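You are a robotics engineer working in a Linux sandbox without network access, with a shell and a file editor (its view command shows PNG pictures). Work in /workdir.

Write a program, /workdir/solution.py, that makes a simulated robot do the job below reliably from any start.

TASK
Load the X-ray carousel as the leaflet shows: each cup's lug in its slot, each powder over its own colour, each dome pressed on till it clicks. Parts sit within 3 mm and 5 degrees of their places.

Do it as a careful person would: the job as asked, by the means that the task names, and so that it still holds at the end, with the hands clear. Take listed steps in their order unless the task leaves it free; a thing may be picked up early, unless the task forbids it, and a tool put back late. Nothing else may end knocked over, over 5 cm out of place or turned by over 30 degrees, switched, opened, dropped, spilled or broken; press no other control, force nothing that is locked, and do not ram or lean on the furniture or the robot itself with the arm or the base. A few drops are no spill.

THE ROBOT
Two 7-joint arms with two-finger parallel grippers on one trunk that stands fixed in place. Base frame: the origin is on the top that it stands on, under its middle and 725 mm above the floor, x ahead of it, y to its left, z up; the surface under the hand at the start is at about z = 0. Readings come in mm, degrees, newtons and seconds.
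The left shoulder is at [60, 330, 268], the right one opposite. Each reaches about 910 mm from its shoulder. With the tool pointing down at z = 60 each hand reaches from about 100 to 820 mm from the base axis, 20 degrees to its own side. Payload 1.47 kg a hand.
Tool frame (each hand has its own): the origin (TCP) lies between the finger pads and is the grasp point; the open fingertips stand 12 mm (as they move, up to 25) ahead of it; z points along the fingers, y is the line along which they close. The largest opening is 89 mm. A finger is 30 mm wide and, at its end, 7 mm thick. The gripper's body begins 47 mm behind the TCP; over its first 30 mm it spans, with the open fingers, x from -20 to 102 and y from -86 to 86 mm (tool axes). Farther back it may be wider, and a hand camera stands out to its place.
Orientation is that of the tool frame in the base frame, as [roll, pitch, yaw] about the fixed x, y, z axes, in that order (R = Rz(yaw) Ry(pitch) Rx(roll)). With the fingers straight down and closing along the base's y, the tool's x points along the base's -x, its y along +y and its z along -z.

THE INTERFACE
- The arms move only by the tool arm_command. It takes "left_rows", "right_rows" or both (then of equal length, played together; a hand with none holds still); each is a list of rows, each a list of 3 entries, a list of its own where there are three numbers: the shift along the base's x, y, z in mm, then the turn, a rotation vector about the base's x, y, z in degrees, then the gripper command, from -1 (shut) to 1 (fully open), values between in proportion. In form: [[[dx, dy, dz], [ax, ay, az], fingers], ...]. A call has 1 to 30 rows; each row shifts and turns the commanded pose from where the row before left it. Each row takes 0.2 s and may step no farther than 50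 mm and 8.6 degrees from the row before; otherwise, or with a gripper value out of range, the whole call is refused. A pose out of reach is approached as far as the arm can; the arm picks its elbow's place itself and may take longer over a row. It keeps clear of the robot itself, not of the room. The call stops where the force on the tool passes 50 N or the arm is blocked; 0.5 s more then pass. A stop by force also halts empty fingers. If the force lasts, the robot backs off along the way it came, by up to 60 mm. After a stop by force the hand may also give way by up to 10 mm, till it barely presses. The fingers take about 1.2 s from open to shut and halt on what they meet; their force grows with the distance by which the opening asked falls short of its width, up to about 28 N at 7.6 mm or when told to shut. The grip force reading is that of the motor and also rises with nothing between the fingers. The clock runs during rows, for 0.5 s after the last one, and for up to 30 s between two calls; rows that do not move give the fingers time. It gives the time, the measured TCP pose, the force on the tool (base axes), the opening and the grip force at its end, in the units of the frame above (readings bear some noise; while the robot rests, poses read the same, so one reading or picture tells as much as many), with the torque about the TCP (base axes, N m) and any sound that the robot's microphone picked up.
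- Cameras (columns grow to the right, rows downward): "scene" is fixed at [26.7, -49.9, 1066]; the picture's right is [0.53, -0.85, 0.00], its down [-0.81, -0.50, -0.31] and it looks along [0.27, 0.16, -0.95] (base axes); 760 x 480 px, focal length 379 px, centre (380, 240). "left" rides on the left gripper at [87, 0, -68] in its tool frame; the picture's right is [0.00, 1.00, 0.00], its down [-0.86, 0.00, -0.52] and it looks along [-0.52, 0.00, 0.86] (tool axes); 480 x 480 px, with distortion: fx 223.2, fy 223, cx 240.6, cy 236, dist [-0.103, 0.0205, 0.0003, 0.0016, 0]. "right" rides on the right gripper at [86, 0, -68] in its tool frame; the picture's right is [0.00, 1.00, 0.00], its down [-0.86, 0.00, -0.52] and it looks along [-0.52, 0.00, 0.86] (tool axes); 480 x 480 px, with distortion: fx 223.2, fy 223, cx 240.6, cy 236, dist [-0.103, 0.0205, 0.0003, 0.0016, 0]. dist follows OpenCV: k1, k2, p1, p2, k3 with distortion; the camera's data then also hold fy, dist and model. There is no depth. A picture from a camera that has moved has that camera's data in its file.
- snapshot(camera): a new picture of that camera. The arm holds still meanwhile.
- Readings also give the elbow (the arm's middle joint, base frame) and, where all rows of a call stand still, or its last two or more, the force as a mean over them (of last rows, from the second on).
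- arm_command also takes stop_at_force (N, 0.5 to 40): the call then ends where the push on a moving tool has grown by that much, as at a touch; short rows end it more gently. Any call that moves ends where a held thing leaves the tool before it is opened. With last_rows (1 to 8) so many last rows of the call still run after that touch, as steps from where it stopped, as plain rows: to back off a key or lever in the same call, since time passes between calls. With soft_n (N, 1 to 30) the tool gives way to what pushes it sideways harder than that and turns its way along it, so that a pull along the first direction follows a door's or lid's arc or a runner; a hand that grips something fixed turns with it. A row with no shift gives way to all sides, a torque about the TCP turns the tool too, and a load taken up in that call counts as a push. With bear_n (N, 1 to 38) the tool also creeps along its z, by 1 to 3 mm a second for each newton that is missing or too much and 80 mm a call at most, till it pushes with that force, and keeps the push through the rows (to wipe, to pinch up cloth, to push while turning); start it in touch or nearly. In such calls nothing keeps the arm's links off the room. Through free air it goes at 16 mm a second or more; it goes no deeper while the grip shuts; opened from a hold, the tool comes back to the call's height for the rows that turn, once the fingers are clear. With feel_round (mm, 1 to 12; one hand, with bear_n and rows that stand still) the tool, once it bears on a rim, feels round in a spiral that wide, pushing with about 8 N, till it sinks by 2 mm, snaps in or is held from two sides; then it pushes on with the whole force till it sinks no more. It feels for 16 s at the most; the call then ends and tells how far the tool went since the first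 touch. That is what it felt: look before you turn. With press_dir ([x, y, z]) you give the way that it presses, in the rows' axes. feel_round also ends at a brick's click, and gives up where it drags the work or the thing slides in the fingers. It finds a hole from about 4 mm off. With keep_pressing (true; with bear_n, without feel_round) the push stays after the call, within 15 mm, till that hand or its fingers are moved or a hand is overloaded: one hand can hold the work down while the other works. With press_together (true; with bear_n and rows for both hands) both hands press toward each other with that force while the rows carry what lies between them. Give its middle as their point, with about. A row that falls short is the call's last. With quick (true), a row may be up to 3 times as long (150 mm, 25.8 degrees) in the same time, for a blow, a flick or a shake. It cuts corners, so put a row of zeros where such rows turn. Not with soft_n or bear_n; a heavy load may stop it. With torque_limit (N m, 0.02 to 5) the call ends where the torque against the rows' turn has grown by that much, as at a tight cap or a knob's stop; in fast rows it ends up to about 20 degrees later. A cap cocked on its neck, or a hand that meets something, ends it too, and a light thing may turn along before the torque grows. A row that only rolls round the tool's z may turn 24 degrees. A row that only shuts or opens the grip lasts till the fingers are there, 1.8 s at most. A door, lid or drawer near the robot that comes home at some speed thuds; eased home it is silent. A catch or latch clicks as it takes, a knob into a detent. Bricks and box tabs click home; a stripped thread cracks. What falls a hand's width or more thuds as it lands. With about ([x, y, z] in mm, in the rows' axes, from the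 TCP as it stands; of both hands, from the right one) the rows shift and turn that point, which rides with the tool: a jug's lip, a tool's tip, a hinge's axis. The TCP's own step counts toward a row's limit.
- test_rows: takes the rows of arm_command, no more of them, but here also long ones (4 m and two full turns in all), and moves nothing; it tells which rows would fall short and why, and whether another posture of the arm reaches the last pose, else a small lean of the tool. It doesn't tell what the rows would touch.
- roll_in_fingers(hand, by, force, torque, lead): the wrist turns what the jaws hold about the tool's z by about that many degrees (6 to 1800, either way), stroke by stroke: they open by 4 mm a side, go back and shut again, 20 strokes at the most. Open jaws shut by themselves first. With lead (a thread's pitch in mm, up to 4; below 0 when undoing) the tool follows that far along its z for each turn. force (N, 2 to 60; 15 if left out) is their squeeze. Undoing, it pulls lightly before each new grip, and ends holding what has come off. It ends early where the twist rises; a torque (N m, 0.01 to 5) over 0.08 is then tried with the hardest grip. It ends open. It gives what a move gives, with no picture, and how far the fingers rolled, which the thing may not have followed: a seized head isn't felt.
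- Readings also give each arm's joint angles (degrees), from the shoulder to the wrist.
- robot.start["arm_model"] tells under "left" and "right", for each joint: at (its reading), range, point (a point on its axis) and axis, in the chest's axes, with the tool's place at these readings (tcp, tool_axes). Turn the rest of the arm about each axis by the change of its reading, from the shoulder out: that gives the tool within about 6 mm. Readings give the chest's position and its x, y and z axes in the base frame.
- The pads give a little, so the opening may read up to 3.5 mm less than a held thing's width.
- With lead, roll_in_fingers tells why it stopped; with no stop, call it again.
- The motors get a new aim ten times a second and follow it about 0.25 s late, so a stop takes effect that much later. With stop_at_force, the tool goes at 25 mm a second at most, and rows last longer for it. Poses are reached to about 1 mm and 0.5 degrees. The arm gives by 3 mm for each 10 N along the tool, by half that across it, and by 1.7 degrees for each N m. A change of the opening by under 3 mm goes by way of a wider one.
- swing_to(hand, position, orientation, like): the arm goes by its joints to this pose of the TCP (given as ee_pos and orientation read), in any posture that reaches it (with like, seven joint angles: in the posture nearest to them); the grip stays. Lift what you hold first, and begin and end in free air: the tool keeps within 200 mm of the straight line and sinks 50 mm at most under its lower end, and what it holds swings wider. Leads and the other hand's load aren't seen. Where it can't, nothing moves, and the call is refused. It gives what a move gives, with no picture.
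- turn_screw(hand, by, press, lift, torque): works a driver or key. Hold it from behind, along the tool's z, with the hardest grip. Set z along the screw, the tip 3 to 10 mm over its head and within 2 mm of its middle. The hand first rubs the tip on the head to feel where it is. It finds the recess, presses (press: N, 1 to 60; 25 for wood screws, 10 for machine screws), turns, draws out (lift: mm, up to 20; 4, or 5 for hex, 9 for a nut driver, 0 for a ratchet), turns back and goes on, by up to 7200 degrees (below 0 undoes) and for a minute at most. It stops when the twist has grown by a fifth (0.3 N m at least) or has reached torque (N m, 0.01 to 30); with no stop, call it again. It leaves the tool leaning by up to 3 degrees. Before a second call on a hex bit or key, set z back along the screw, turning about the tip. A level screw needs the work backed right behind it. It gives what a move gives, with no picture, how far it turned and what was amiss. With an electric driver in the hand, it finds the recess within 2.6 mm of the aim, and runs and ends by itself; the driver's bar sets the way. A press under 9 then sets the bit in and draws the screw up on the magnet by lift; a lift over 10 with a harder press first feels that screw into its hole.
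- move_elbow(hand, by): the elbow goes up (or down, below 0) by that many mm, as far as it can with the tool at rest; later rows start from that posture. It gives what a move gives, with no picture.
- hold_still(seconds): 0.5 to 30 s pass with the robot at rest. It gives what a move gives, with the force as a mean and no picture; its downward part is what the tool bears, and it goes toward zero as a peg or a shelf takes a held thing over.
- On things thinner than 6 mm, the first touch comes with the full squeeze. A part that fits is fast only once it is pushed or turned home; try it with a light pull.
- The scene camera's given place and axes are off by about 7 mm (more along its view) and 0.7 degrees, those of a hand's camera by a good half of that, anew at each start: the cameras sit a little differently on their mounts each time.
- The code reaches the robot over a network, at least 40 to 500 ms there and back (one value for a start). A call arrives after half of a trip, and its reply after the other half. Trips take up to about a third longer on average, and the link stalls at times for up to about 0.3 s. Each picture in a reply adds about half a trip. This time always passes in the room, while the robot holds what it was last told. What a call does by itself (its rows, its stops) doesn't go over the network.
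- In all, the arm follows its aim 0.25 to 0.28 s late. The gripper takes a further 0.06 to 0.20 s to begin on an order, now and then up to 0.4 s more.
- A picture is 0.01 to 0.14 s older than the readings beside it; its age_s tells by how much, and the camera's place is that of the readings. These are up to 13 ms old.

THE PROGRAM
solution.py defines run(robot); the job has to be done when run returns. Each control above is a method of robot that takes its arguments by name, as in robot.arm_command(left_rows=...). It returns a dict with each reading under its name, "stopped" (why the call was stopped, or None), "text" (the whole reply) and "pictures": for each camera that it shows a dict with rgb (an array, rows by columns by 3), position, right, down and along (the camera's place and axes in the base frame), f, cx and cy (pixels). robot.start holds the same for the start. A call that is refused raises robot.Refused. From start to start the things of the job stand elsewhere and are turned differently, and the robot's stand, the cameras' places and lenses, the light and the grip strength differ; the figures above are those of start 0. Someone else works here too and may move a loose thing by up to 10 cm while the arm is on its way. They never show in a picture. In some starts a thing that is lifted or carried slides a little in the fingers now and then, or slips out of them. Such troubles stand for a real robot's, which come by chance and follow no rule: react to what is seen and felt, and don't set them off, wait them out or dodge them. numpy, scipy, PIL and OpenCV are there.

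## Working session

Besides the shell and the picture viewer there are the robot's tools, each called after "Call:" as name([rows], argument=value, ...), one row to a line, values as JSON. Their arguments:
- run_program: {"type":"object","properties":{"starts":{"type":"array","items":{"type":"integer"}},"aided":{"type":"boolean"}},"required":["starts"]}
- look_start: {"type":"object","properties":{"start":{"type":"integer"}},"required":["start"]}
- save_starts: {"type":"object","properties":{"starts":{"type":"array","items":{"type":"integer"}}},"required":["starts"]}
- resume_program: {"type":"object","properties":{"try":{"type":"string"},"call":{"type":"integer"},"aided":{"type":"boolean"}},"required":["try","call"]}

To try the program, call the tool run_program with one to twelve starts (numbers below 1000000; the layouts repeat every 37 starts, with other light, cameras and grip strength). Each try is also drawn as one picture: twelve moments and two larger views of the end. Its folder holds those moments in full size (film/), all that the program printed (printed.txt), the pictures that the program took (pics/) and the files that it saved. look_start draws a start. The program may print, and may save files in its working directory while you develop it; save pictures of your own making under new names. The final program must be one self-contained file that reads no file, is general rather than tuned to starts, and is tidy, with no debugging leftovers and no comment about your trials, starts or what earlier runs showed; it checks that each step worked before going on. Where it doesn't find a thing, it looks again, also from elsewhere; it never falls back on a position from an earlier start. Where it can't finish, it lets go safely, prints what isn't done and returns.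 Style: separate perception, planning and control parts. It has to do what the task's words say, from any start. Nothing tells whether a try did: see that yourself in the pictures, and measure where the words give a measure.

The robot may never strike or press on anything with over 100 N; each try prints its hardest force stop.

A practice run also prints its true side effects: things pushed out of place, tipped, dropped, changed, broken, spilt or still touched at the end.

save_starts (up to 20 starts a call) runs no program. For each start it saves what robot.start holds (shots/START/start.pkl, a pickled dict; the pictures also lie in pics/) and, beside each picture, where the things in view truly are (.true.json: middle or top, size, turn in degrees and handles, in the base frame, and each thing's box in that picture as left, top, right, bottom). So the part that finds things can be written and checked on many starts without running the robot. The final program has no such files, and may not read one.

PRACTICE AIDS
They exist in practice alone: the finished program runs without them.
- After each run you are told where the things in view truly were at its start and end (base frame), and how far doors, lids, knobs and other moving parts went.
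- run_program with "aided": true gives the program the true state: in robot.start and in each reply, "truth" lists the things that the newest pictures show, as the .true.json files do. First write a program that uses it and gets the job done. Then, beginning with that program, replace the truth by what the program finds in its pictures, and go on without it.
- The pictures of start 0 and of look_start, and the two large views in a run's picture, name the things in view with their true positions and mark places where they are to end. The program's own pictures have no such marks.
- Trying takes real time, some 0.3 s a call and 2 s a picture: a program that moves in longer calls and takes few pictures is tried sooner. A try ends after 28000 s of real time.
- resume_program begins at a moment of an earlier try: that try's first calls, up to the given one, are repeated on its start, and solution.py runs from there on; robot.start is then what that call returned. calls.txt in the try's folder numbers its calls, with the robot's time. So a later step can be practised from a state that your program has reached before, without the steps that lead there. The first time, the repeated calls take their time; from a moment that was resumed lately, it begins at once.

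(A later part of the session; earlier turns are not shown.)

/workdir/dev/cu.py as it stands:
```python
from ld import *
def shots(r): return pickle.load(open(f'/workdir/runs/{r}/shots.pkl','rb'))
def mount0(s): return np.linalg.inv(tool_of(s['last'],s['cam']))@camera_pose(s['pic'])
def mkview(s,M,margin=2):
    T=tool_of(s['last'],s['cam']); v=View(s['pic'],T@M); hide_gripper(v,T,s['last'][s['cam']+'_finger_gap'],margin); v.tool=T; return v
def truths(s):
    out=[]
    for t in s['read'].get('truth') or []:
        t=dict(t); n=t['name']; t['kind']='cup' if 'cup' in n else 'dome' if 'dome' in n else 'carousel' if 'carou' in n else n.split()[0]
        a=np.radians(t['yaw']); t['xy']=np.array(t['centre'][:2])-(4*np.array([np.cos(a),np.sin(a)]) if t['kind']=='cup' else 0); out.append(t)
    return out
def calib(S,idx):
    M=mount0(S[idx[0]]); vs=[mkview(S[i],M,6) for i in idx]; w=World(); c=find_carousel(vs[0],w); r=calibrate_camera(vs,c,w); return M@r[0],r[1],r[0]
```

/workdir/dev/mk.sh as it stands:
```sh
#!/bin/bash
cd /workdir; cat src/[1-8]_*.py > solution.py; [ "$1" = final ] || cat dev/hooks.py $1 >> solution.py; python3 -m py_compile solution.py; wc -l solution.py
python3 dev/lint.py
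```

View /workdir/runs/037_start391/film.png

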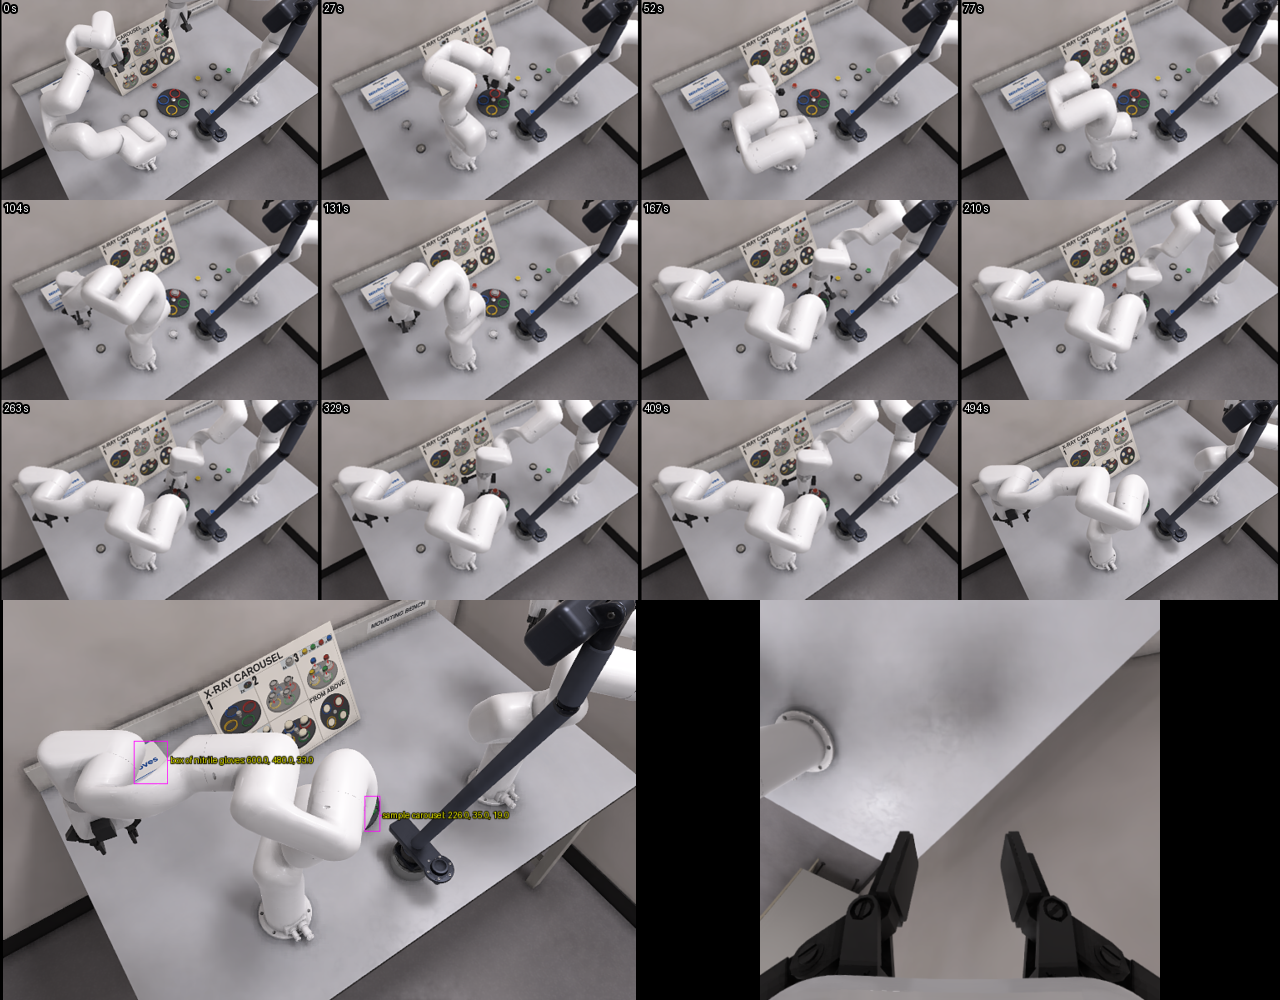

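Call:
run_program(starts=[392,394,396,397,400,402,406,370,375,377,379,381])

```text
start 392: the program ran to its end; ended at 452 s after 259 calls; force stops 0; side effects: none; picture: runs/038_start392/film.png
truly, at the start (base frame, mm): sample carousel middle [331.0, 197.0, 19.0], turned -58.0 degrees; sample cup middle [413.0, 464.0, 11.0], turned 109.0 degrees; blue powder sample middle [107.0, 139.0, 7.0], turned 140.0 degrees; sample cup middle [554.0, 349.0, 11.0], turned -122.0 degrees; red powder sample middle [315.0, -220.0, 7.0], turned 89.0 degrees; sample cup middle [493.0, 294.0, 11.0], turned -122.0 degrees; green powder sample middle [269.0, -163.0, 7.0], turned 34.0 degrees; sample cup middle [523.0, 546.0, 11.0], turned -176.0 degrees; yellow powder sample middle [352.0, 5.0, 7.0], turned -53.0 degrees; sample dome middle [820.0, 465.0, 12.0], turned 173.0 degrees; sample dome middle [660.0, 416.0, 12.0], turned 74.0 degrees; sample dome middle [32.0, 93.0, 12.0], turned -78.0 degrees; sample dome middle [256.0, 9.0, 12.0], turned -127.0 degrees; leaflet middle [609.0, 66.0, 133.0], turned -135.0 degrees
truly, at the end (base frame, mm): sample carousel middle [331.0, 197.0, 19.0], turned -57.0 degrees; sample cup middle [342.0, 252.0, 23.0], turned 78.0 degrees; blue powder sample middle [341.0, 248.0, 36.0], turned 128.0 degrees; sample cup middle [387.0, 185.0, 23.0], turned -13.0 degrees; red powder sample middle [383.0, 186.0, 36.0], turned 106.0 degrees; sample cup middle [318.0, 141.0, 23.0], turned -102.0 degrees; green powder sample middle [319.0, 145.0, 36.0], turned 52.0 degrees; sample cup middle [275.0, 208.0, 23.0], turned 168.0 degrees; yellow powder sample middle [278.0, 208.0, 36.0], turned -26.0 degrees; sample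 dome middle [342.0, 249.0, 40.0], turned -169.0 degrees; sample dome middle [383.0, 185.0, 40.0], turned 70.0 degrees; sample dome middle [279.0, 208.0, 40.0], turned -90.0 degrees; sample dome middle [319.0, 145.0, 40.0], turned -119.0 degrees; leaflet middle [609.0, 66.0, 133.0], turned -135.0 degrees
The carousel is loaded.

start 394: the program ran to its end; ended at 391 s after 249 calls; force stops 0; side effects: none; picture: runs/038_start394/film.png
truly, at the start (base frame, mm): sample carousel middle [269.0, 257.0, 19.0], turned -90.0 degrees; sample cup middle [53.0, 450.0, 11.0], turned 1.0 degrees; blue powder sample middle [332.0, 120.0, 7.0], turned -8.0 degrees; sample cup middle [110.0, 626.0, 11.0], turned 89.0 degrees; red powder sample middle [259.0, 43.0, 7.0], turned 89.0 degrees; sample cup middle [349.0, 421.0, 11.0], turned -23.0 degrees; green powder sample middle [298.0, -44.0, 7.0], turned -21.0 degrees; sample cup middle [291.0, 502.0, 11.0], turned 155.0 degrees; yellow powder sample middle [364.0, -66.0, 7.0], turned -139.0 degrees; sample dome middle [211.0, 401.0, 12.0], turned 96.0 degrees; sample dome middle [413.0, 573.0, 12.0], turned -159.0 degrees; sample dome middle [441.0, -135.0, 12.0], turned -174.0 degrees; sample dome middle [239.0, -156.0, 12.0], turned -56.0 degrees; leaflet middle [550.0, 227.0, 133.0], turned -84.0 degrees
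truly, at the end (base frame, mm): sample carousel middle [269.0, 257.0, 19.0], turned -90.0 degrees; sample cup middle [229.0, 218.0, 23.0], turned -135.0 degrees; blue powder sample middle [307.0, 295.0, 36.0], turned -2.0 degrees; sample cup middle [310.0, 297.0, 23.0], turned 46.0 degrees; red powder sample middle [307.0, 220.0, 36.0], turned 94.0 degrees; sample cup middle [309.0, 217.0, 23.0], turned -44.0 degrees; green powder sample middle [232.0, 220.0, 36.0], turned -14.0 degrees; sample cup middle [229.0, 297.0, 23.0], turned 135.0 degrees; yellow powder sample middle [231.0, 294.0, 36.0], turned -134.0 degrees; sample dome middle [231.0, 294.0, 40.0], turned 83.0 degrees; sample dome middle [307.0, 295.0, 40.0], turned -163.0 degrees; sample dome middle [307.0, 220.0, 40.0], turned -179.0 degrees; sample dome middle [232.0, 220.0, 40.0], turned -71.0 degrees
The carousel is loaded.

start 396: the program ran to its end; ended at 587 s after 309 calls; force stops 0; side effects: none; picture: runs/038_start396/film.png
truly, at the start (base frame, mm): sample carousel middle [239.0, -269.0, 19.0], turned 101.0 degrees; sample cup middle [227.0, -77.0, 11.0], turned -74.0 degrees; blue powder sample middle [191.0, -506.0, 7.0], turned 156.0 degrees; sample cup middle [470.0, 96.0, 11.0], turned 87.0 degrees; red powder sample middle [59.0, -712.0, 7.0], turned 68.0 degrees; sample cup middle [101.0, 167.0, 11.0], turned 155.0 degrees; green powder sample middle [346.0, -487.0, 7.0], turned 70.0 degrees; sample cup middle [80.0, -138.0, 11.0], turned -94.0 degrees; yellow powder sample middle [74.0, -582.0, 7.0], turned 147.0 degrees; sample dome middle [156.0, -40.0, 12.0], turned 79.0 degrees; sample dome middle [298.0, -76.0, 12.0], turned -8.0 degrees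; sample dome middle [255.0, -565.0, 12.0], turned -157.0 degrees; sample dome middle [275.0, -444.0, 12.0], turned -10.0 degrees; leaflet middle [485.0, -295.0, 133.0], turned -89.0 degrees; box of nitrile gloves middle [600.0, 180.0, 33.0], turned -86.0 degrees
truly, at the end (base frame, mm): sample carousel middle [239.0, -269.0, 19.0], turned 101.0 degrees; sample cup middle [285.0, -301.0, 23.0], turned -34.0 degrees; blue powder sample middle [208.0, -313.0, 36.0], turned 162.0 degrees; sample cup middle [270.0, -222.0, 23.0], turned 56.0 degrees; red powder sample middle [195.0, -239.0, 36.0], turned 114.0 degrees; sample cup middle [206.0, -316.0, 23.0], turned -124.0 degrees; green powder sample middle [268.0, -225.0, 36.0], turned 85.0 degrees; sample cup middle [191.0, -237.0, 23.0], turned 146.0 degrees; yellow powder sample middle [283.0, -299.0, 36.0], turned 172.0 degrees; sample dome middle [194.0, -239.0, 40.0], turned 85.0 degrees; sample dome middle [268.0, -225.0, 40.0], turned -13.0 degrees; sample dome middle [208.0, -313.0, 40.0], turned -162.0 degrees; sample dome middle [282.0, -299.0, 40.0], turned -14.0 degrees; box of nitrile gloves middle [600.0, 180.0, 33.0], turned -86.0 degrees
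Setback: a cup is not where it was seen.
Setback: a cup is not where it was seen.
The carousel is loaded.

start 397: the program ran to its end; ended at 485 s after 253 calls; force stops 0; side effects: none; picture: runs/038_start397/film.png
truly, at the start (base frame, mm): sample carousel middle [275.0, -341.0, 19.0], turned 60.0 degrees; sample cup middle [403.0, -86.0, 11.0], turned 58.0 degrees; blue powder sample middle [349.0, -502.0, 7.0], turned -161.0 degrees; sample cup middle [221.0, 128.0, 11.0], turned 49.0 degrees; red powder sample middle [76.0, -623.0, 7.0], turned -111.0 degrees; sample cup middle [268.0, -53.0, 11.0], turned -82.0 degrees; green powder sample middle [247.0, -149.0, 7.0], turned -163.0 degrees; sample cup middle [188.0, 44.0, 11.0], turned 7.0 degrees; yellow powder sample middle [115.0, -253.0, 7.0], turned 37.0 degrees; sample dome middle [452.0, 82.0, 12.0], turned 179.0 degrees; sample dome middle [274.0, 218.0, 12.0], turned 179.0 degrees; sample dome middle [334.0, -711.0, 12.0], turned -128.0 degrees; sample dome middle [326.0, -578.0, 12.0], turned -68.0 degrees; leaflet middle [555.0, -331.0, 133.0], turned -92.0 degrees; box of nitrile gloves middle [650.0, 230.0, 33.0], turned -86.0 degrees
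truly, at the end (base frame, mm): sample carousel middle [275.0, -341.0, 19.0], turned 60.0 degrees; sample cup middle [330.0, -326.0, 23.0], turned 14.0 degrees; blue powder sample middle [223.0, -355.0, 36.0], turned -137.0 degrees; sample cup middle [219.0, -356.0, 23.0], turned -165.0 degrees; red powder sample middle [261.0, -290.0, 36.0], turned -97.0 degrees; sample cup middle [289.0, -395.0, 23.0], turned -75.0 degrees; green powder sample middle [327.0, -327.0, 36.0], turned -149.0 degrees; sample cup middle [261.0, -286.0, 23.0], turned 104.0 degrees; yellow powder sample middle [288.0, -392.0, 36.0], turned 31.0 degrees; sample dome middle [262.0, -290.0, 40.0], turned 93.0 degrees; sample dome middle [223.0, -355.0, 40.0], turned -147.0 degrees; sample dome middle [326.0, -327.0, 40.0], turned -124.0 degrees; sample dome middle [288.0, -392.0, 40.0], turned -83.0 degrees; box of nitrile gloves middle [650.0, 230.0, 33.0], turned -86.0 degrees
The carousel is loaded.

start 400: the program ran to its end; ended at 481 s after 277 calls; force stops 0; side effects: none; picture: runs/038_start400/film.png
truly, at the start (base frame, mm): sample carousel middle [243.0, 224.0, 19.0], turned 50.0 degrees; sample cup middle [491.0, 387.0, 11.0], turned -11.0 degrees; sample cup middle [387.0, 351.0, 11.0], turned 132.0 degrees; sample cup middle [711.0, 270.0, 11.0], turned 21.0 degrees; sample cup middle [287.0, 458.0, 11.0], turned 109.0 degrees; yellow powder sample middle [43.0, 155.0, 7.0], turned -33.0 degrees; sample dome middle [513.0, 264.0, 12.0], turned -109.0 degrees; sample dome middle [447.0, 461.0, 12.0], turned 100.0 degrees; sample dome middle [292.0, 76.0, 12.0], turned -156.0 degrees; leaflet middle [520.0, 53.0, 133.0], turned -139.0 degrees
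truly, at the end (base frame, mm): sample carousel middle [243.0, 224.0, 19.0], turned 50.0 degrees; sample cup middle [247.0, 167.0, 23.0], turned -86.0 degrees; sample cup middle [238.0, 280.0, 23.0], turned 95.0 degrees; red powder sample middle [104.0, -63.0, 7.0], turned 79.0 degrees; sample cup middle [711.0, 270.0, 11.0], turned 21.0 degrees; green powder sample middle [155.0, -136.0, 7.0], turned -12.0 degrees; sample cup middle [299.0, 229.0, 23.0], turned 4.0 degrees; yellow powder sample middle [43.0, 155.0, 7.0], turned -33.0 degrees; sample dome middle [513.0, 264.0, 12.0], turned -109.0 degrees; sample dome middle [447.0, 461.0, 12.0], turned 100.0 degrees; sample dome middle [198.0, -30.0, 12.0], turned -117.0 degrees; sample dome middle [292.0, 76.0, 12.0], turned -156.0 degrees; leaflet middle [520.0, 53.0, 133.0], turned -139.0 degrees
Setback: a cup is not where it was seen.
Setback: a cup is not where it was seen.
Setback: a cup is not where it was seen.
Setback: a cup is not where it was seen.
Setback: a cup is not where it was seen.
Setback: a cup is not where it was seen.
Setback: a cup is not where it was seen.
Setback: a cup is not where it was seen.
Setback: a cup is not where it was seen.
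Setback: a cup is not where it was seen.
Setback: a cup is not where it was seen.
Setback: a cup is not where it was seen.
Setback: a cup is not where it was seen.
Setback: a cup is not where it was seen.
Setback: a cup is not where it was seen.
Setback: a cup is not where it was seen.
Setback: a cup is not where it was seen.
Setback: a cup is not where it was seen.
Setback: a cup is not where it was seen.
Setback: a cup is not where it was seen.
Setback: a cup is not where it was seen.
Setback: a cup is not where it was seen.
Setback: a cup is not where it was seen.
Setback: a cup is not where it was seen.
Setback: a cup is not where it was seen.
Setback: a cup is not where it was seen.
Setback: a cup is not where it was seen.
Stopping: not every cup could be put in its place.
Not done: the powder at red, the dome at red, the cup at blue, the powder at blue, the dome at blue, the powder at yellow, the dome at yellow, the powder at green, the dome at green.

start 402: the program ran to its end; ended at 380 s after 228 calls; force stops 0; side effects: none; picture: runs/038_start402/film.png
truly, at the start (base frame, mm): sample carousel middle [365.0, 186.0, 19.0], turned 138.0 degrees; sample cup middle [511.0, 323.0, 11.0], turned 80.0 degrees; blue powder sample middle [181.0, 125.0, 7.0], turned -107.0 degrees; sample cup middle [235.0, 335.0, 11.0], turned 180.0 degrees; red powder sample middle [275.0, -121.0, 7.0], turned 157.0 degrees; sample cup middle [660.0, 339.0, 11.0], turned 47.0 degrees; sample cup middle [364.0, 457.0, 11.0], turned 76.0 degrees; yellow powder sample middle [131.0, -98.0, 7.0], turned -149.0 degrees; sample dome middle [521.0, 562.0, 12.0], turned 13.0 degrees; sample dome middle [333.0, 349.0, 12.0], turned 53.0 degrees; sample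 dome middle [155.0, 273.0, 12.0], turned 154.0 degrees; sample dome middle [136.0, 70.0, 12.0], turned 105.0 degrees; leaflet middle [516.0, -1.0, 133.0], turned -141.0 degrees
truly, at the end (base frame, mm): sample carousel middle [365.0, 186.0, 19.0], turned 138.0 degrees; sample cup middle [422.0, 188.0, 23.0], turned 2.0 degrees; blue powder sample middle [367.0, 133.0, 36.0], turned -94.0 degrees; sample cup middle [308.0, 183.0, 23.0], turned -178.0 degrees; red powder sample middle [312.0, 183.0, 36.0], turned -169.0 degrees; sample cup middle [367.0, 129.0, 23.0], turned -87.0 degrees; green powder sample middle [363.0, 239.0, 36.0], turned -158.0 degrees; sample cup middle [363.0, 243.0, 23.0], turned 93.0 degrees; yellow powder sample middle [418.0, 188.0, 36.0], turned -136.0 degrees; sample dome middle [418.0, 188.0, 40.0], turned 5.0 degrees; sample dome middle [363.0, 239.0, 40.0], turned 55.0 degrees; sample dome middle [367.0, 133.0, 40.0], turned -144.0 degrees; sample dome middle [312.0, 183.0, 40.0], turned 98.0 degrees; leaflet middle [516.0, -1.0, 133.0], turned -141.0 degrees
The carousel is loaded.

start 406: the program ran to its end; ended at 484 s after 319 calls; force stops 0; side effects: none; picture: runs/038_start406/film.png
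truly, at the start (base frame, mm): sample carousel middle [210.0, 94.0, 19.0], turned 0.0 degrees; sample cup middle [279.0, 259.0, 11.0], turned 41.0 degrees; blue powder sample middle [257.0, -96.0, 7.0], turned -8.0 degrees; sample cup middle [280.0, 436.0, 11.0], turned 115.0 degrees; red powder sample middle [92.0, -35.0, 7.0], turned 107.0 degrees; sample cup middle [-21.0, 202.0, 11.0], turned -30.0 degrees; green powder sample middle [376.0, 28.0, 7.0], turned 137.0 degrees; yellow powder sample middle [61.0, 72.0, 7.0], turned -151.0 degrees; sample dome middle [279.0, 571.0, 12.0], turned -21.0 degrees; sample dome middle [398.0, 478.0, 12.0], turned -12.0 degrees; sample dome middle [207.0, -186.0, 12.0], turned -163.0 degrees; sample dome middle [435.0, -238.0, 12.0], turned -100.0 degrees; leaflet middle [574.0, 132.0, 133.0], turned -82.0 degrees; box of nitrile gloves middle [650.0, 580.0, 33.0], turned -86.0 degrees
truly, at the end (base frame, mm): sample carousel middle [210.0, 94.0, 19.0], turned 0.0 degrees; sample cup middle [250.0, 133.0, 23.0], turned 44.0 degrees; blue powder sample middle [173.0, 132.0, 36.0], turned -3.0 degrees; sample cup middle [170.0, 134.0, 23.0], turned 135.0 degrees; red powder sample middle [248.0, 131.0, 36.0], turned 105.0 degrees; sample cup middle [249.0, 53.0, 23.0], turned -45.0 degrees; green powder sample middle [246.0, 56.0, 36.0], turned 142.0 degrees; sample cup middle [169.0, 53.0, 23.0], turned -136.0 degrees; yellow powder sample middle [172.0, 56.0, 36.0], turned 134.0 degrees; sample dome middle [172.0, 132.0, 40.0], turned -36.0 degrees; sample dome middle [248.0, 131.0, 40.0], turned -17.0 degrees; sample dome middle [172.0, 56.0, 40.0], turned -168.0 degrees; sample dome middle [246.0, 56.0, 40.0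], turned -115.0 degrees
The carousel is loaded.

start 370: the program ran to its end; ended at 517 s after 281 calls; force stops 0; side effects: none; picture: runs/038_start370/film.png
truly, at the start (base frame, mm): sample carousel middle [272.0, 173.0, 19.0], turned -142.0 degrees; blue powder sample middle [320.0, -86.0, 7.0], turned -103.0 degrees; sample cup middle [358.0, 371.0, 11.0], turned -8.0 degrees; red powder sample middle [454.0, -151.0, 7.0], turned 129.0 degrees; sample cup middle [452.0, 374.0, 11.0], turned 93.0 degrees; green powder sample middle [216.0, -209.0, 7.0], turned 126.0 degrees; sample cup middle [240.0, 402.0, 11.0], turned -17.0 degrees; yellow powder sample middle [265.0, 329.0, 7.0], turned 9.0 degrees; sample dome middle [578.0, 531.0, 12.0], turned 172.0 degrees; sample dome middle [380.0, 588.0, 12.0], turned 174.0 degrees; sample dome middle [170.0, 0.0, 12.0], turned 20.0 degrees; sample dome middle [427.0, 4.0, 12.0], turned 27.0 degrees; leaflet middle [618.0, 120.0, 133.0], turned -94.0 degrees; box of nitrile gloves middle [700.0, 680.0, 33.0], turned -86.0 degrees
truly, at the end (base frame, mm): sample carousel middle [273.0, 173.0, 19.0], turned -143.0 degrees; sample cup middle [217.0, 180.0, 23.0], turned 172.0 degrees; blue powder sample middle [326.0, 166.0, 36.0], turned -90.0 degrees; sample cup middle [330.0, 166.0, 23.0], turned -8.0 degrees; red powder sample middle [266.0, 121.0, 36.0], turned 131.0 degrees; sample cup middle [281.0, 229.0, 23.0], turned 84.0 degrees; green powder sample middle [221.0, 180.0, 36.0], turned 119.0 degrees; sample cup middle [266.0, 117.0, 23.0], turned -98.0 degrees; yellow powder sample middle [281.0, 226.0, 36.0], turned 13.0 degrees; sample dome middle [221.0, 180.0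, 40.0], turned 155.0 degrees; sample dome middle [280.0, 226.0, 40.0], turned 156.0 degrees; sample dome middle [266.0, 121.0, 40.0], turned 13.0 degrees; sample dome middle [326.0, 167.0, 40.0], turned 30.0 degrees
Setback: a cup is not where it was seen.
Setback: the left hand did not get hold of the cup.
The carousel is loaded.

start 375: the program ran to its end; ended at 646 s after 321 calls; force stops 0; side effects: none; picture: runs/038_start375/film.png
truly, at the start (base frame, mm): sample carousel middle [346.0, 186.0, 19.0], turned -142.0 degrees; sample cup middle [320.0, 367.0, 11.0], turned -45.0 degrees; blue powder sample middle [286.0, -3.0, 7.0], turned -134.0 degrees; sample cup middle [188.0, 665.0, 11.0], turned 32.0 degrees; red powder sample middle [375.0, 24.0, 7.0], turned -1.0 degrees; sample cup middle [169.0, 124.0, 11.0], turned 139.0 degrees; green powder sample middle [148.0, -104.0, 7.0], turned 45.0 degrees; sample cup middle [109.0, 474.0, 11.0], turned -4.0 degrees; yellow powder sample middle [379.0, -157.0, 7.0], turned 5.0 degrees; sample dome middle [352.0, 463.0, 12.0], turned -3.0 degrees; sample dome middle [363.0, 638.0, 12.0], turned 70.0 degrees; sample dome middle [455.0, -4.0, 12.0], turned -32.0 degrees; sample dome middle [266.0, -160.0, 12.0], turned 173.0 degrees; leaflet middle [628.0, 144.0, 133.0], turned -96.0 degrees; box of nitrile gloves middle [700.0, 680.0, 33.0], turned -86.0 degrees
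truly, at the end (base frame, mm): sample carousel middle [343.0, 188.0, 19.0], turned -144.0 degrees; sample cup middle [399.0, 178.0, 23.0], turned -8.0 degrees; blue powder sample middle [395.0, 179.0, 36.0], turned -134.0 degrees; sample cup middle [352.0, 244.0, 23.0], turned 81.0 degrees; red powder sample middle [334.0, 135.0, 36.0], turned -2.0 degrees; sample cup middle [288.0, 196.0, 23.0], turned 171.0 degrees; green powder sample middle [291.0, 196.0, 36.0], turned 45.0 degrees; sample cup middle [334.0, 132.0, 23.0], turned -99.0 degrees; yellow powder sample middle [351.0, 241.0, 36.0], turned 16.0 degrees; sample dome middle [352.0, 241.0, 40.0], turned -12.0 degrees; sample dome middle [395.0, 179.0, 40.0], turned 71.0 degrees; sample dome middle [334.0, 136.0, 40.0], turned -42.0 degrees; sample dome middle [292.0, 196.0, 40.0], turned 174.0 degrees
Setback: the cup does not go into its place.
Setback: a cup is not where it was seen.
The carousel is loaded.

start 377: the program ran to its end; ended at 465 s after 261 calls; force stops 0; side effects: none; picture: runs/038_start377/film.png
truly, at the start (base frame, mm): sample carousel middle [368.0, -162.0, 19.0], turned -143.0 degrees; sample cup middle [486.0, -306.0, 11.0], turned -135.0 degrees; blue powder sample middle [633.0, -213.0, 7.0], turned 151.0 degrees; sample cup middle [218.0, -250.0, 11.0], turned -14.0 degrees; red powder sample middle [619.0, -395.0, 7.0], turned -79.0 degrees; sample cup middle [251.0, -34.0, 11.0], turned 15.0 degrees; green powder sample middle [223.0, -341.0, 7.0], turned -63.0 degrees; sample cup middle [129.0, -91.0, 11.0], turned 8.0 degrees; yellow powder sample middle [489.0, -572.0, 7.0], turned 127.0 degrees; sample dome middle [37.0, 102.0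, 12.0], turned 94.0 degrees; sample dome middle [170.0, -6.0, 12.0], turned 108.0 degrees; sample dome middle [438.0, -385.0, 12.0], turned 84.0 degrees; sample dome middle [676.0, -462.0, 12.0], turned 60.0 degrees; leaflet middle [508.0, 85.0, 133.0], turned -47.0 degrees
truly, at the end (base frame, mm): sample carousel middle [385.0, -225.0, 19.0], turned -147.0 degrees; sample cup middle [373.0, -280.0, 23.0], turned -102.0 degrees; blue powder sample middle [436.0, -235.0, 36.0], turned 149.0 degrees; sample cup middle [329.0, -213.0, 23.0], turned 169.0 degrees; red powder sample middle [374.0, -276.0, 36.0], turned -80.0 degrees; sample cup middle [440.0, -236.0, 23.0], turned -12.0 degrees; green powder sample middle [333.0, -214.0, 36.0], turned -64.0 degrees; sample cup middle [397.0, -169.0, 23.0], turned 79.0 degrees; yellow powder sample middle [395.0, -173.0, 36.0], turned 126.0 degrees; sample dome middle [396.0, -173.0, 40.0], turned 83.0 degrees; sample dome middle [333.0, -214.0, 40.0], turned 107.0 degrees; sample dome middle [436.0, -235.0, 40.0], turned 82.0 degrees; sample dome middle [374.0, -276.0, 40.0], turned 68.0 degrees; leaflet middle [508.0, 85.0, 133.0], turned -47.0 degrees; box of nitrile gloves middle [297.0, 410.0, 33.0], turned -41.0 degrees
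Setback: the views of the carousel do not agree.
The carousel is loaded.

start 379: the program ran to its end; ended at 530 s after 291 calls; force stops 0; side effects: none; picture: runs/038_start379/film.png
truly, at the start (base frame, mm): sample carousel middle [285.0, -201.0, 19.0], turned 130.0 degrees; sample cup middle [436.0, -108.0, 11.0], turned 122.0 degrees; blue powder sample middle [450.0, -250.0, 7.0], turned 90.0 degrees; sample cup middle [270.0, 44.0, 11.0], turned -39.0 degrees; red powder sample middle [715.0, -493.0, 7.0], turned 7.0 degrees; green powder sample middle [584.0, -487.0, 7.0], turned 76.0 degrees; sample cup middle [208.0, -63.0, 11.0], turned -76.0 degrees; yellow powder sample middle [449.0, -548.0, 7.0], turned -52.0 degrees; sample dome middle [154.0, 121.0, 12.0], turned -52.0 degrees; sample dome middle [103.0, 217.0, 12.0], turned 159.0 degrees; sample dome middle [331.0, -403.0, 12.0], turned 161.0 degrees; sample dome middle [518.0, -340.0, 12.0], turned -122.0 degrees; leaflet middle [616.0, -27.0, 133.0], turned -46.0 degrees
truly, at the end (base frame, mm): sample carousel middle [285.0, -201.0, 19.0], turned 130.0 degrees; sample cup middle [228.0, -196.0, 23.0], turned 176.0 degrees; blue powder sample middle [280.0, -253.0, 36.0], turned 105.0 degrees; sample cup middle [290.0, -144.0, 23.0], turned 85.0 degrees; red powder sample middle [232.0, -196.0, 36.0], turned 22.0 degrees; sample cup middle [280.0, -257.0, 23.0], turned -95.0 degrees; green powder sample middle [290.0, -148.0, 36.0], turned 91.0 degrees; sample cup middle [342.0, -206.0, 23.0], turned -6.0 degrees; yellow powder sample middle [338.0, -206.0, 36.0], turned -37.0 degrees; sample dome middle [290.0, -148.0, 40.0], turned -57.0 degrees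; sample dome middle [231.0, -196.0, 40.0], turned -147.0 degrees; sample dome middle [280.0, -253.0, 40.0], turned 176.0 degrees; sample dome middle [338.0, -206.0, 40.0], turned -127.0 degrees; box of nitrile gloves middle [297.0, 410.0, 33.0], turned -41.0 degrees; leaflet middle [616.0, -27.0, 133.0], turned -46.0 degrees
Setback: a dome is not where it was seen.
The carousel is loaded.

start 381: the program ran to its end; ended at 542 s after 283 calls; force stops 0; side effects: none; picture: runs/038_start381/film.png
truly, at the start (base frame, mm): sample carousel middle [232.0, 122.0, 19.0], turned 4.0 degrees; sample cup middle [69.0, 213.0, 11.0], turned -175.0 degrees; blue powder sample middle [372.0, 157.0, 7.0], turned 70.0 degrees; sample cup middle [339.0, 360.0, 11.0], turned 84.0 degrees; red powder sample middle [371.0, 75.0, 7.0], turned 147.0 degrees; sample cup middle [244.0, 328.0, 11.0], turned -132.0 degrees; green powder sample middle [203.0, -162.0, 7.0], turned 81.0 degrees; sample cup middle [101.0, 545.0, 11.0], turned -147.0 degrees; yellow powder sample middle [194.0, -79.0, 7.0], turned 129.0 degrees; sample dome middle [430.0, 478.0, 12.0], turned -173.0 degrees; sample dome middle [351.0, 627.0, 12.0], turned 104.0 degrees; sample dome middle [147.0, -239.0, 12.0], turned -127.0 degrees; sample dome middle [323.0, -296.0, 12.0], turned -130.0 degrees; leaflet middle [573.0, 53.0, 133.0], turned -99.0 degrees
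truly, at the end (base frame, mm): sample carousel middle [232.0, 122.0, 19.0], turned 4.0 degrees; sample cup middle [275.0, 85.0, 23.0], turned -40.0 degrees; blue powder sample middle [192.0, 157.0, 36.0], turned 68.0 degrees; sample cup middle [270.0, 166.0, 23.0], turned 49.0 degrees; red powder sample middle [267.0, 163.0, 36.0], turned 145.0 degrees; sample cup middle [195.0, 80.0, 23.0], turned -130.0 degrees; green powder sample middle [272.0, 88.0, 36.0], turned 81.0 degrees; sample cup middle [189.0, 160.0, 23.0], turned 140.0 degrees; yellow powder sample middle [198.0, 83.0, 36.0], turned 128.0 degrees; sample dome middle [267.0, 163.0, 40.0], turned -154.0 degrees; sample dome middle [272.0, 88.0, 40.0], turned 83.0 degrees; sample dome middle [192.0, 158.0, 40.0], turned -168.0 degrees; sample dome middle [198.0, 83.0, 40.0], turned -101.0 degrees
Setback: stopped in row 7 (left hand): the force on the tool changed by as much as was asked.
The carousel is loaded.
```

```bash
cd /workdir; dev/mk.sh; ls runs/038_start400/pics | wc -l; cat dev/sv.py
```

```text
2252 solution.py
long lines: []
202
from cu import *
def fullview(s):
    v=mkview(s,s['mount'],2 if s['cal'] else 6) if s['cam']!='scene' else View(s['pic'],camera_pose(s['pic']),25)
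    hide_stand(v)
    for h in HANDS:
        if h!=s['cam']: hide_arm(v,h,np.array(s['last'][h+'_elbow']),tool_of(s['last'],h))
    hide_leaflet(v,s['leaflet']); return v
if __name__=='__main__':
    Sx=shots(sys.argv[1]); save_sheet([cv2.resize(draw(fullview(Sx[int(i)])),(480,480)) for i in sys.argv[2:]],min(3,len(sys.argv)-2))
```

Call:
run_program(starts=[400,375], aided=true)

```text
start 400: the program ran to its end; ended at 492 s after 281 calls; force stops 0; side effects: none; picture: runs/039_start400/film.png
truly, at the start (base frame, mm): sample carousel middle [243.0, 224.0, 19.0], turned 50.0 degrees; sample cup middle [491.0, 387.0, 11.0], turned -11.0 degrees; sample cup middle [387.0, 351.0, 11.0], turned 132.0 degrees; sample cup middle [711.0, 270.0, 11.0], turned 21.0 degrees; sample cup middle [287.0, 458.0, 11.0], turned 109.0 degrees; yellow powder sample middle [43.0, 155.0, 7.0], turned -33.0 degrees; sample dome middle [513.0, 264.0, 12.0], turned -109.0 degrees; sample dome middle [447.0, 461.0, 12.0], turned 100.0 degrees; sample dome middle [292.0, 76.0, 12.0], turned -156.0 degrees; leaflet middle [520.0, 53.0, 133.0], turned -139.0 degrees
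truly, at the end (base frame, mm): sample carousel middle [243.0, 224.0, 19.0], turned 50.0 degrees; sample cup middle [247.0, 168.0, 23.0], turned -85.0 degrees; sample cup middle [238.0, 280.0, 23.0], turned 96.0 degrees; red powder sample middle [104.0, -63.0, 7.0], turned 79.0 degrees; sample cup middle [711.0, 270.0, 11.0], turned 21.0 degrees; green powder sample middle [155.0, -136.0, 7.0], turned -12.0 degrees; sample cup middle [299.0, 229.0, 23.0], turned 5.0 degrees; yellow powder sample middle [43.0, 155.0, 7.0], turned -33.0 degrees; sample dome middle [513.0, 264.0, 12.0], turned -109.0 degrees; sample dome middle [447.0, 461.0, 12.0], turned 100.0 degrees; sample dome middle [198.0, -30.0, 12.0], turned -117.0 degrees; sample dome middle [292.0, 76.0, 12.0], turned -156.0 degrees; leaflet middle [520.0, 53.0, 133.0], turned -139.0 degrees
Setback: a cup is not where it was seen.
Setback: a cup is not where it was seen.
Setback: a cup is not where it was seen.
Setback: a cup is not where it was seen.
Setback: a cup is not where it was seen.
Setback: a cup is not where it was seen.
Setback: a cup is not where it was seen.
Setback: a cup is not where it was seen.
Setback: a cup is not where it was seen.
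Setback: a cup is not where it was seen.
Setback: a cup is not where it was seen.
Setback: a cup is not where it was seen.
Setback: a cup is not where it was seen.
Setback: a cup is not where it was seen.
Setback: a cup is not where it was seen.
Setback: a cup is not where it was seen.
Setback: a cup is not where it was seen.
Setback: a cup is not where it was seen.
Setback: a cup is not where it was seen.
Setback: a cup is not where it was seen.
Setback: a cup is not where it was seen.
Setback: a cup is not where it was seen.
Setback: a cup is not where it was seen.
Setback: a cup is not where it was seen.
Setback: a cup is not where it was seen.
Setback: a cup is not where it was seen.
Setback: a cup is not where it was seen.
Stopping: not every cup could be put in its place.
Not done: the powder at red, the dome at red, the cup at blue, the powder at blue, the dome at blue, the powder at yellow, the dome at yellow, the powder at green, the dome at green.

start 375: the program ran to its end; ended at 440 s after 245 calls; force stops 0; side effects: none; picture: runs/039_start375/film.png
truly, at the start (base frame, mm): sample carousel middle [346.0, 186.0, 19.0], turned -142.0 degrees; sample cup middle [320.0, 367.0, 11.0], turned -45.0 degrees; blue powder sample middle [286.0, -3.0, 7.0], turned -134.0 degrees; sample cup middle [188.0, 665.0, 11.0], turned 32.0 degrees; red powder sample middle [375.0, 24.0, 7.0], turned -1.0 degrees; sample cup middle [169.0, 124.0, 11.0], turned 139.0 degrees; green powder sample middle [148.0, -104.0, 7.0], turned 45.0 degrees; sample cup middle [109.0, 474.0, 11.0], turned -4.0 degrees; yellow powder sample middle [379.0, -157.0, 7.0], turned 5.0 degrees; sample dome middle [352.0, 463.0, 12.0], turned -3.0 degrees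; sample dome middle [363.0, 638.0, 12.0], turned 70.0 degrees; sample dome middle [455.0, -4.0, 12.0], turned -32.0 degrees; sample dome middle [266.0, -160.0, 12.0], turned 173.0 degrees; leaflet middle [628.0, 144.0, 133.0], turned -96.0 degrees; box of nitrile gloves middle [700.0, 680.0, 33.0], turned -86.0 degrees
truly, at the end (base frame, mm): sample carousel middle [405.0, 263.0, 19.0], turned -139.0 degrees; sample cup middle [462.0, 259.0, 23.0], turned -3.0 degrees; blue powder sample middle [458.0, 260.0, 36.0], turned -127.0 degrees; sample cup middle [408.0, 319.0, 23.0], turned 86.0 degrees; red powder sample middle [401.0, 210.0, 36.0], turned 5.0 degrees; sample cup middle [347.0, 267.0, 23.0], turned 177.0 degrees; green powder sample middle [351.0, 266.0, 36.0], turned 52.0 degrees; sample cup middle [401.0, 207.0, 23.0], turned -93.0 degrees; yellow powder sample middle [408.0, 316.0, 36.0], turned 10.0 degrees; sample dome middle [408.0, 316.0, 40.0], turned -17.0 degrees; sample dome middle [458.0, 260.0, 40.0], turned 77.0 degrees; sample dome middle [402.0, 210.0, 40.0], turned -36.0 degrees; sample dome middle [351.0, 266.0, 40.0], turned 180.0 degrees
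Setback: the views of the carousel do not agree.
The carousel is loaded.
```

```bash
cd /workdir; L=runs/039_start400/log.txt; grep -E "survey|calibrate ->" $L | head -3 | cut -c1-300; awk '/reach_for ==/{n++} n>=4' $L | head -50 | cut -c1-230
```

```text
  survey -> [457.5 125.1   0. ] yaw -138.0 tilt 0.0d[444,464]e16s9 d[511,264]e18s8 c[387,350]e16s6L c[284,457]e15s6L c[485,390]e16s4L d[294,73]e16s9 c[711,284]e37s3L c[81,192]e42s4
  calibrate -> [ 81.8  -0.1 -63.4] [242.7 223.8   0. ] yaw 94.2 tilt 0.0
  calibrate -> [ 81.8  -0.1 -63.4] [242.7 224.1   0. ] yaw 94.2 tilt 0.0
reach_for =========== left cup [ 168.2 -107.9    0. ] yaw -62.8 tilt 0.0 real 99 | d[448,461]e2s9 d[512,263]e1s8 d[291,76]e1s9 c[711,284]e37s3L yp[44,156]e2s8 d[197,-31]e3s9 gp[153,-136]e5s7 c[168,-108]e47s2L c[68,191]e42s4
calibrate left
  calibrate -> [ 81.8  -0.1 -63.4] [244.6 222.    0. ] yaw 93.9 tilt 0.0
   #77 t135.5 arm_c l n9  [173.4 -94.9 113.2] [-179.9   12.    67.3] F [ 0.4 -0.2 -0.6] gap 58.2 J [ 60   0  14 141  16  31 128]   
   #78 snap 17 left
SETBACK in reach_for a cup is not where it was seen
recover left
   #79 t138.4 arm_c l n2  [173.3 -94.7 113.2] [-179.9   12.    67.3] F [-0.5  0.6 -0.4] gap 88.8 J [ 60   0  14 141  16  31 128]   
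   #80 snap 18 left
reach_for =========== left cup [ 68.1 190.7   0. ] yaw -119.3 tilt 0.0 real 106 | d[448,461]e2s9 d[512,263]e1s8 d[291,76]e1s9 c[711,284]e37s3L yp[44,156]e2s8 d[199,-31]e1s9 gp[155,-136]e1s9 c[68,191]e42s4 rp[105,-62]e1s9
calibrate left
  calibrate -> [ 81.8  -0.1 -63.4] [244.6 222.    0. ] yaw 93.9 tilt 0.0
   #82 t146.1 arm_c l n26  [ 69.1 165.8 110.7] [-180.    17.9  -89.5] F [-0.5 -0.3 -0.1] gap 57.9 J [ 84 -39   4 169   2  68  -4]   
   #83 snap 19 left
SETBACK in reach_for a cup is not where it was seen
recover left
   #84 t148.7 arm_c l n2  [ 69.1 165.7 110.7] [-180.    17.9  -89.4] F [-0.2 -1.5 -0.1] gap 88.6 J [ 84 -39   4 169   2  68  -3]   
   #85 snap 20 left
search 
   #87 t155.7 arm_c l n21  [ 68.8  83.6 179.4] [179.7   0.1 137.6] F [ 0.  -0.2  0.7] gap 88.6 J [ 116  -49  -26  161  -21   67 -115]   
   #88 t156.9 move_ l n0  [ 68.5  84.1 179.2] [179.6   0.1 137.6] F [1.6 0.8 0.2] gap 88.6 J [  99  -46  -10  162   -8   64 -127]   
   #89 snap 21 left
   #90 snap 22 scene
  search -> d[448,461]e2s9 d[512,263]e1s8 d[291,76]e1s9 c[711,284]e37s3L yp[44,156]e2s9 d[199,-31]e1s9 gp[155,-136]e1s9 rp[105,-62]e1s9 c[168,-108]e47s3L c[68,191]e42s4
reach_for =========== left cup [ 168.5 -107.9    0. ] yaw -63.0 tilt 0.0 real 123 | d[448,461]e2s9 d[512,263]e1s8 d[291,76]e1s9 c[711,284]e37s3L yp[44,156]e2s9 d[199,-31]e1s9 gp[155,-136]e1s9 rp[105,-62]e1s9 c[168,-108]e47s3L c[68
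calibrate left
  calibrate -> [ 81.8  -0.1 -63.4] [244.6 222.    0. ] yaw 93.9 tilt 0.0
   #92 t166.3 arm_c l n25  [156.9 -84.6 112. ] [179.8 -18.1 -62.7] F [ 0.2 -0.4  0.2] gap 57.9 J [ 63  -6  15 152 -10  17  24]   
   #93 snap 23 left
SETBACK in reach_for a cup is not where it was seen
recover left
   #94 t169.0 arm_c l n2  [156.9 -84.5 111.9] [179.8 -18.1 -62.8] F [-0.5 -0.7  0.3] gap 88.8 J [ 63  -6  14 152 -10  17  24]   
   #95 snap 24 left
reach_for =========== left cup [ 68.1 190.7   0. ] yaw -119.3 tilt 0.0 real 131 | d[448,461]e2s9 d[512,263]e1s8 d[291,76]e1s9 c[711,284]e37s3L yp[44,156]e2s9 d[199,-31]e1s9 gp[155,-136]e1s9 rp[105,-62]e1s9 c[68,191]e42s4
calibrate left
  calibrate -> [ 81.8  -0.1 -63.4] [244.6 222.    0. ] yaw 93.9 tilt 0.0
   #97 t174.4 arm_c l n14  [ 69.  164.8 111.3] [180.   17.9 -89.1] F [-0.1  0.  -0.7] gap 58.2 J [ 82 -39   6 169   3  68  -5]   
   #98 snap 25 left
SETBACK in reach_for a cup is not where it was seen
recover left
   #99 t177.0 arm_c l n2  [ 69.  164.8 111.2] [180.   17.9 -89.4] F [ 0.3  0.7 -0.1] gap 88.9 J [ 82 -39   6 169   3  68  -5]   
   #100 snap 26 left
search 
   #102 t183.5 arm_c l n19  [120.4  60.9 187.8] [-179.9    0.2   30.8] F [0.1 0.1 0.2] gap 88.9 J [ 50 -42  26 156  19  64  92]   
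   #103 t184.6 move_ l n0  [120.3  61.  187.7] [-179.9    0.2   30.8] F [-0.1 -0.6 -0.5] gap 88.9 J [ 57 -40  19 156  14  63  96]   
   #104 snap 27 left
   #105 snap 28 scene
  search -> d[448,461]e2s9 d[512,263]e1s8 d[291,76]e1s9 c[711,284]e37s3L yp[42,155]e1s9 d[197,-31]e2s10 gp[155,-136]e1s9 rp[105,-62]e1s9 c[168,-108]e47s3L c[68,191]e42s4
reach_for =========== left cup [ 168.4 -107.9    0. ] yaw -62.9 tilt 0.0 real 146 | d[448,461]e2s9 d[512,263]e1s8 d[291,76]e1s9 c[711,284]e37s3L yp[42,155]e1s9 d[197,-31]e2s10 gp[155,-136]e1s9 rp[105,-62]e1s9 c[168,-108]e47s3L c[6
calibrate left
```

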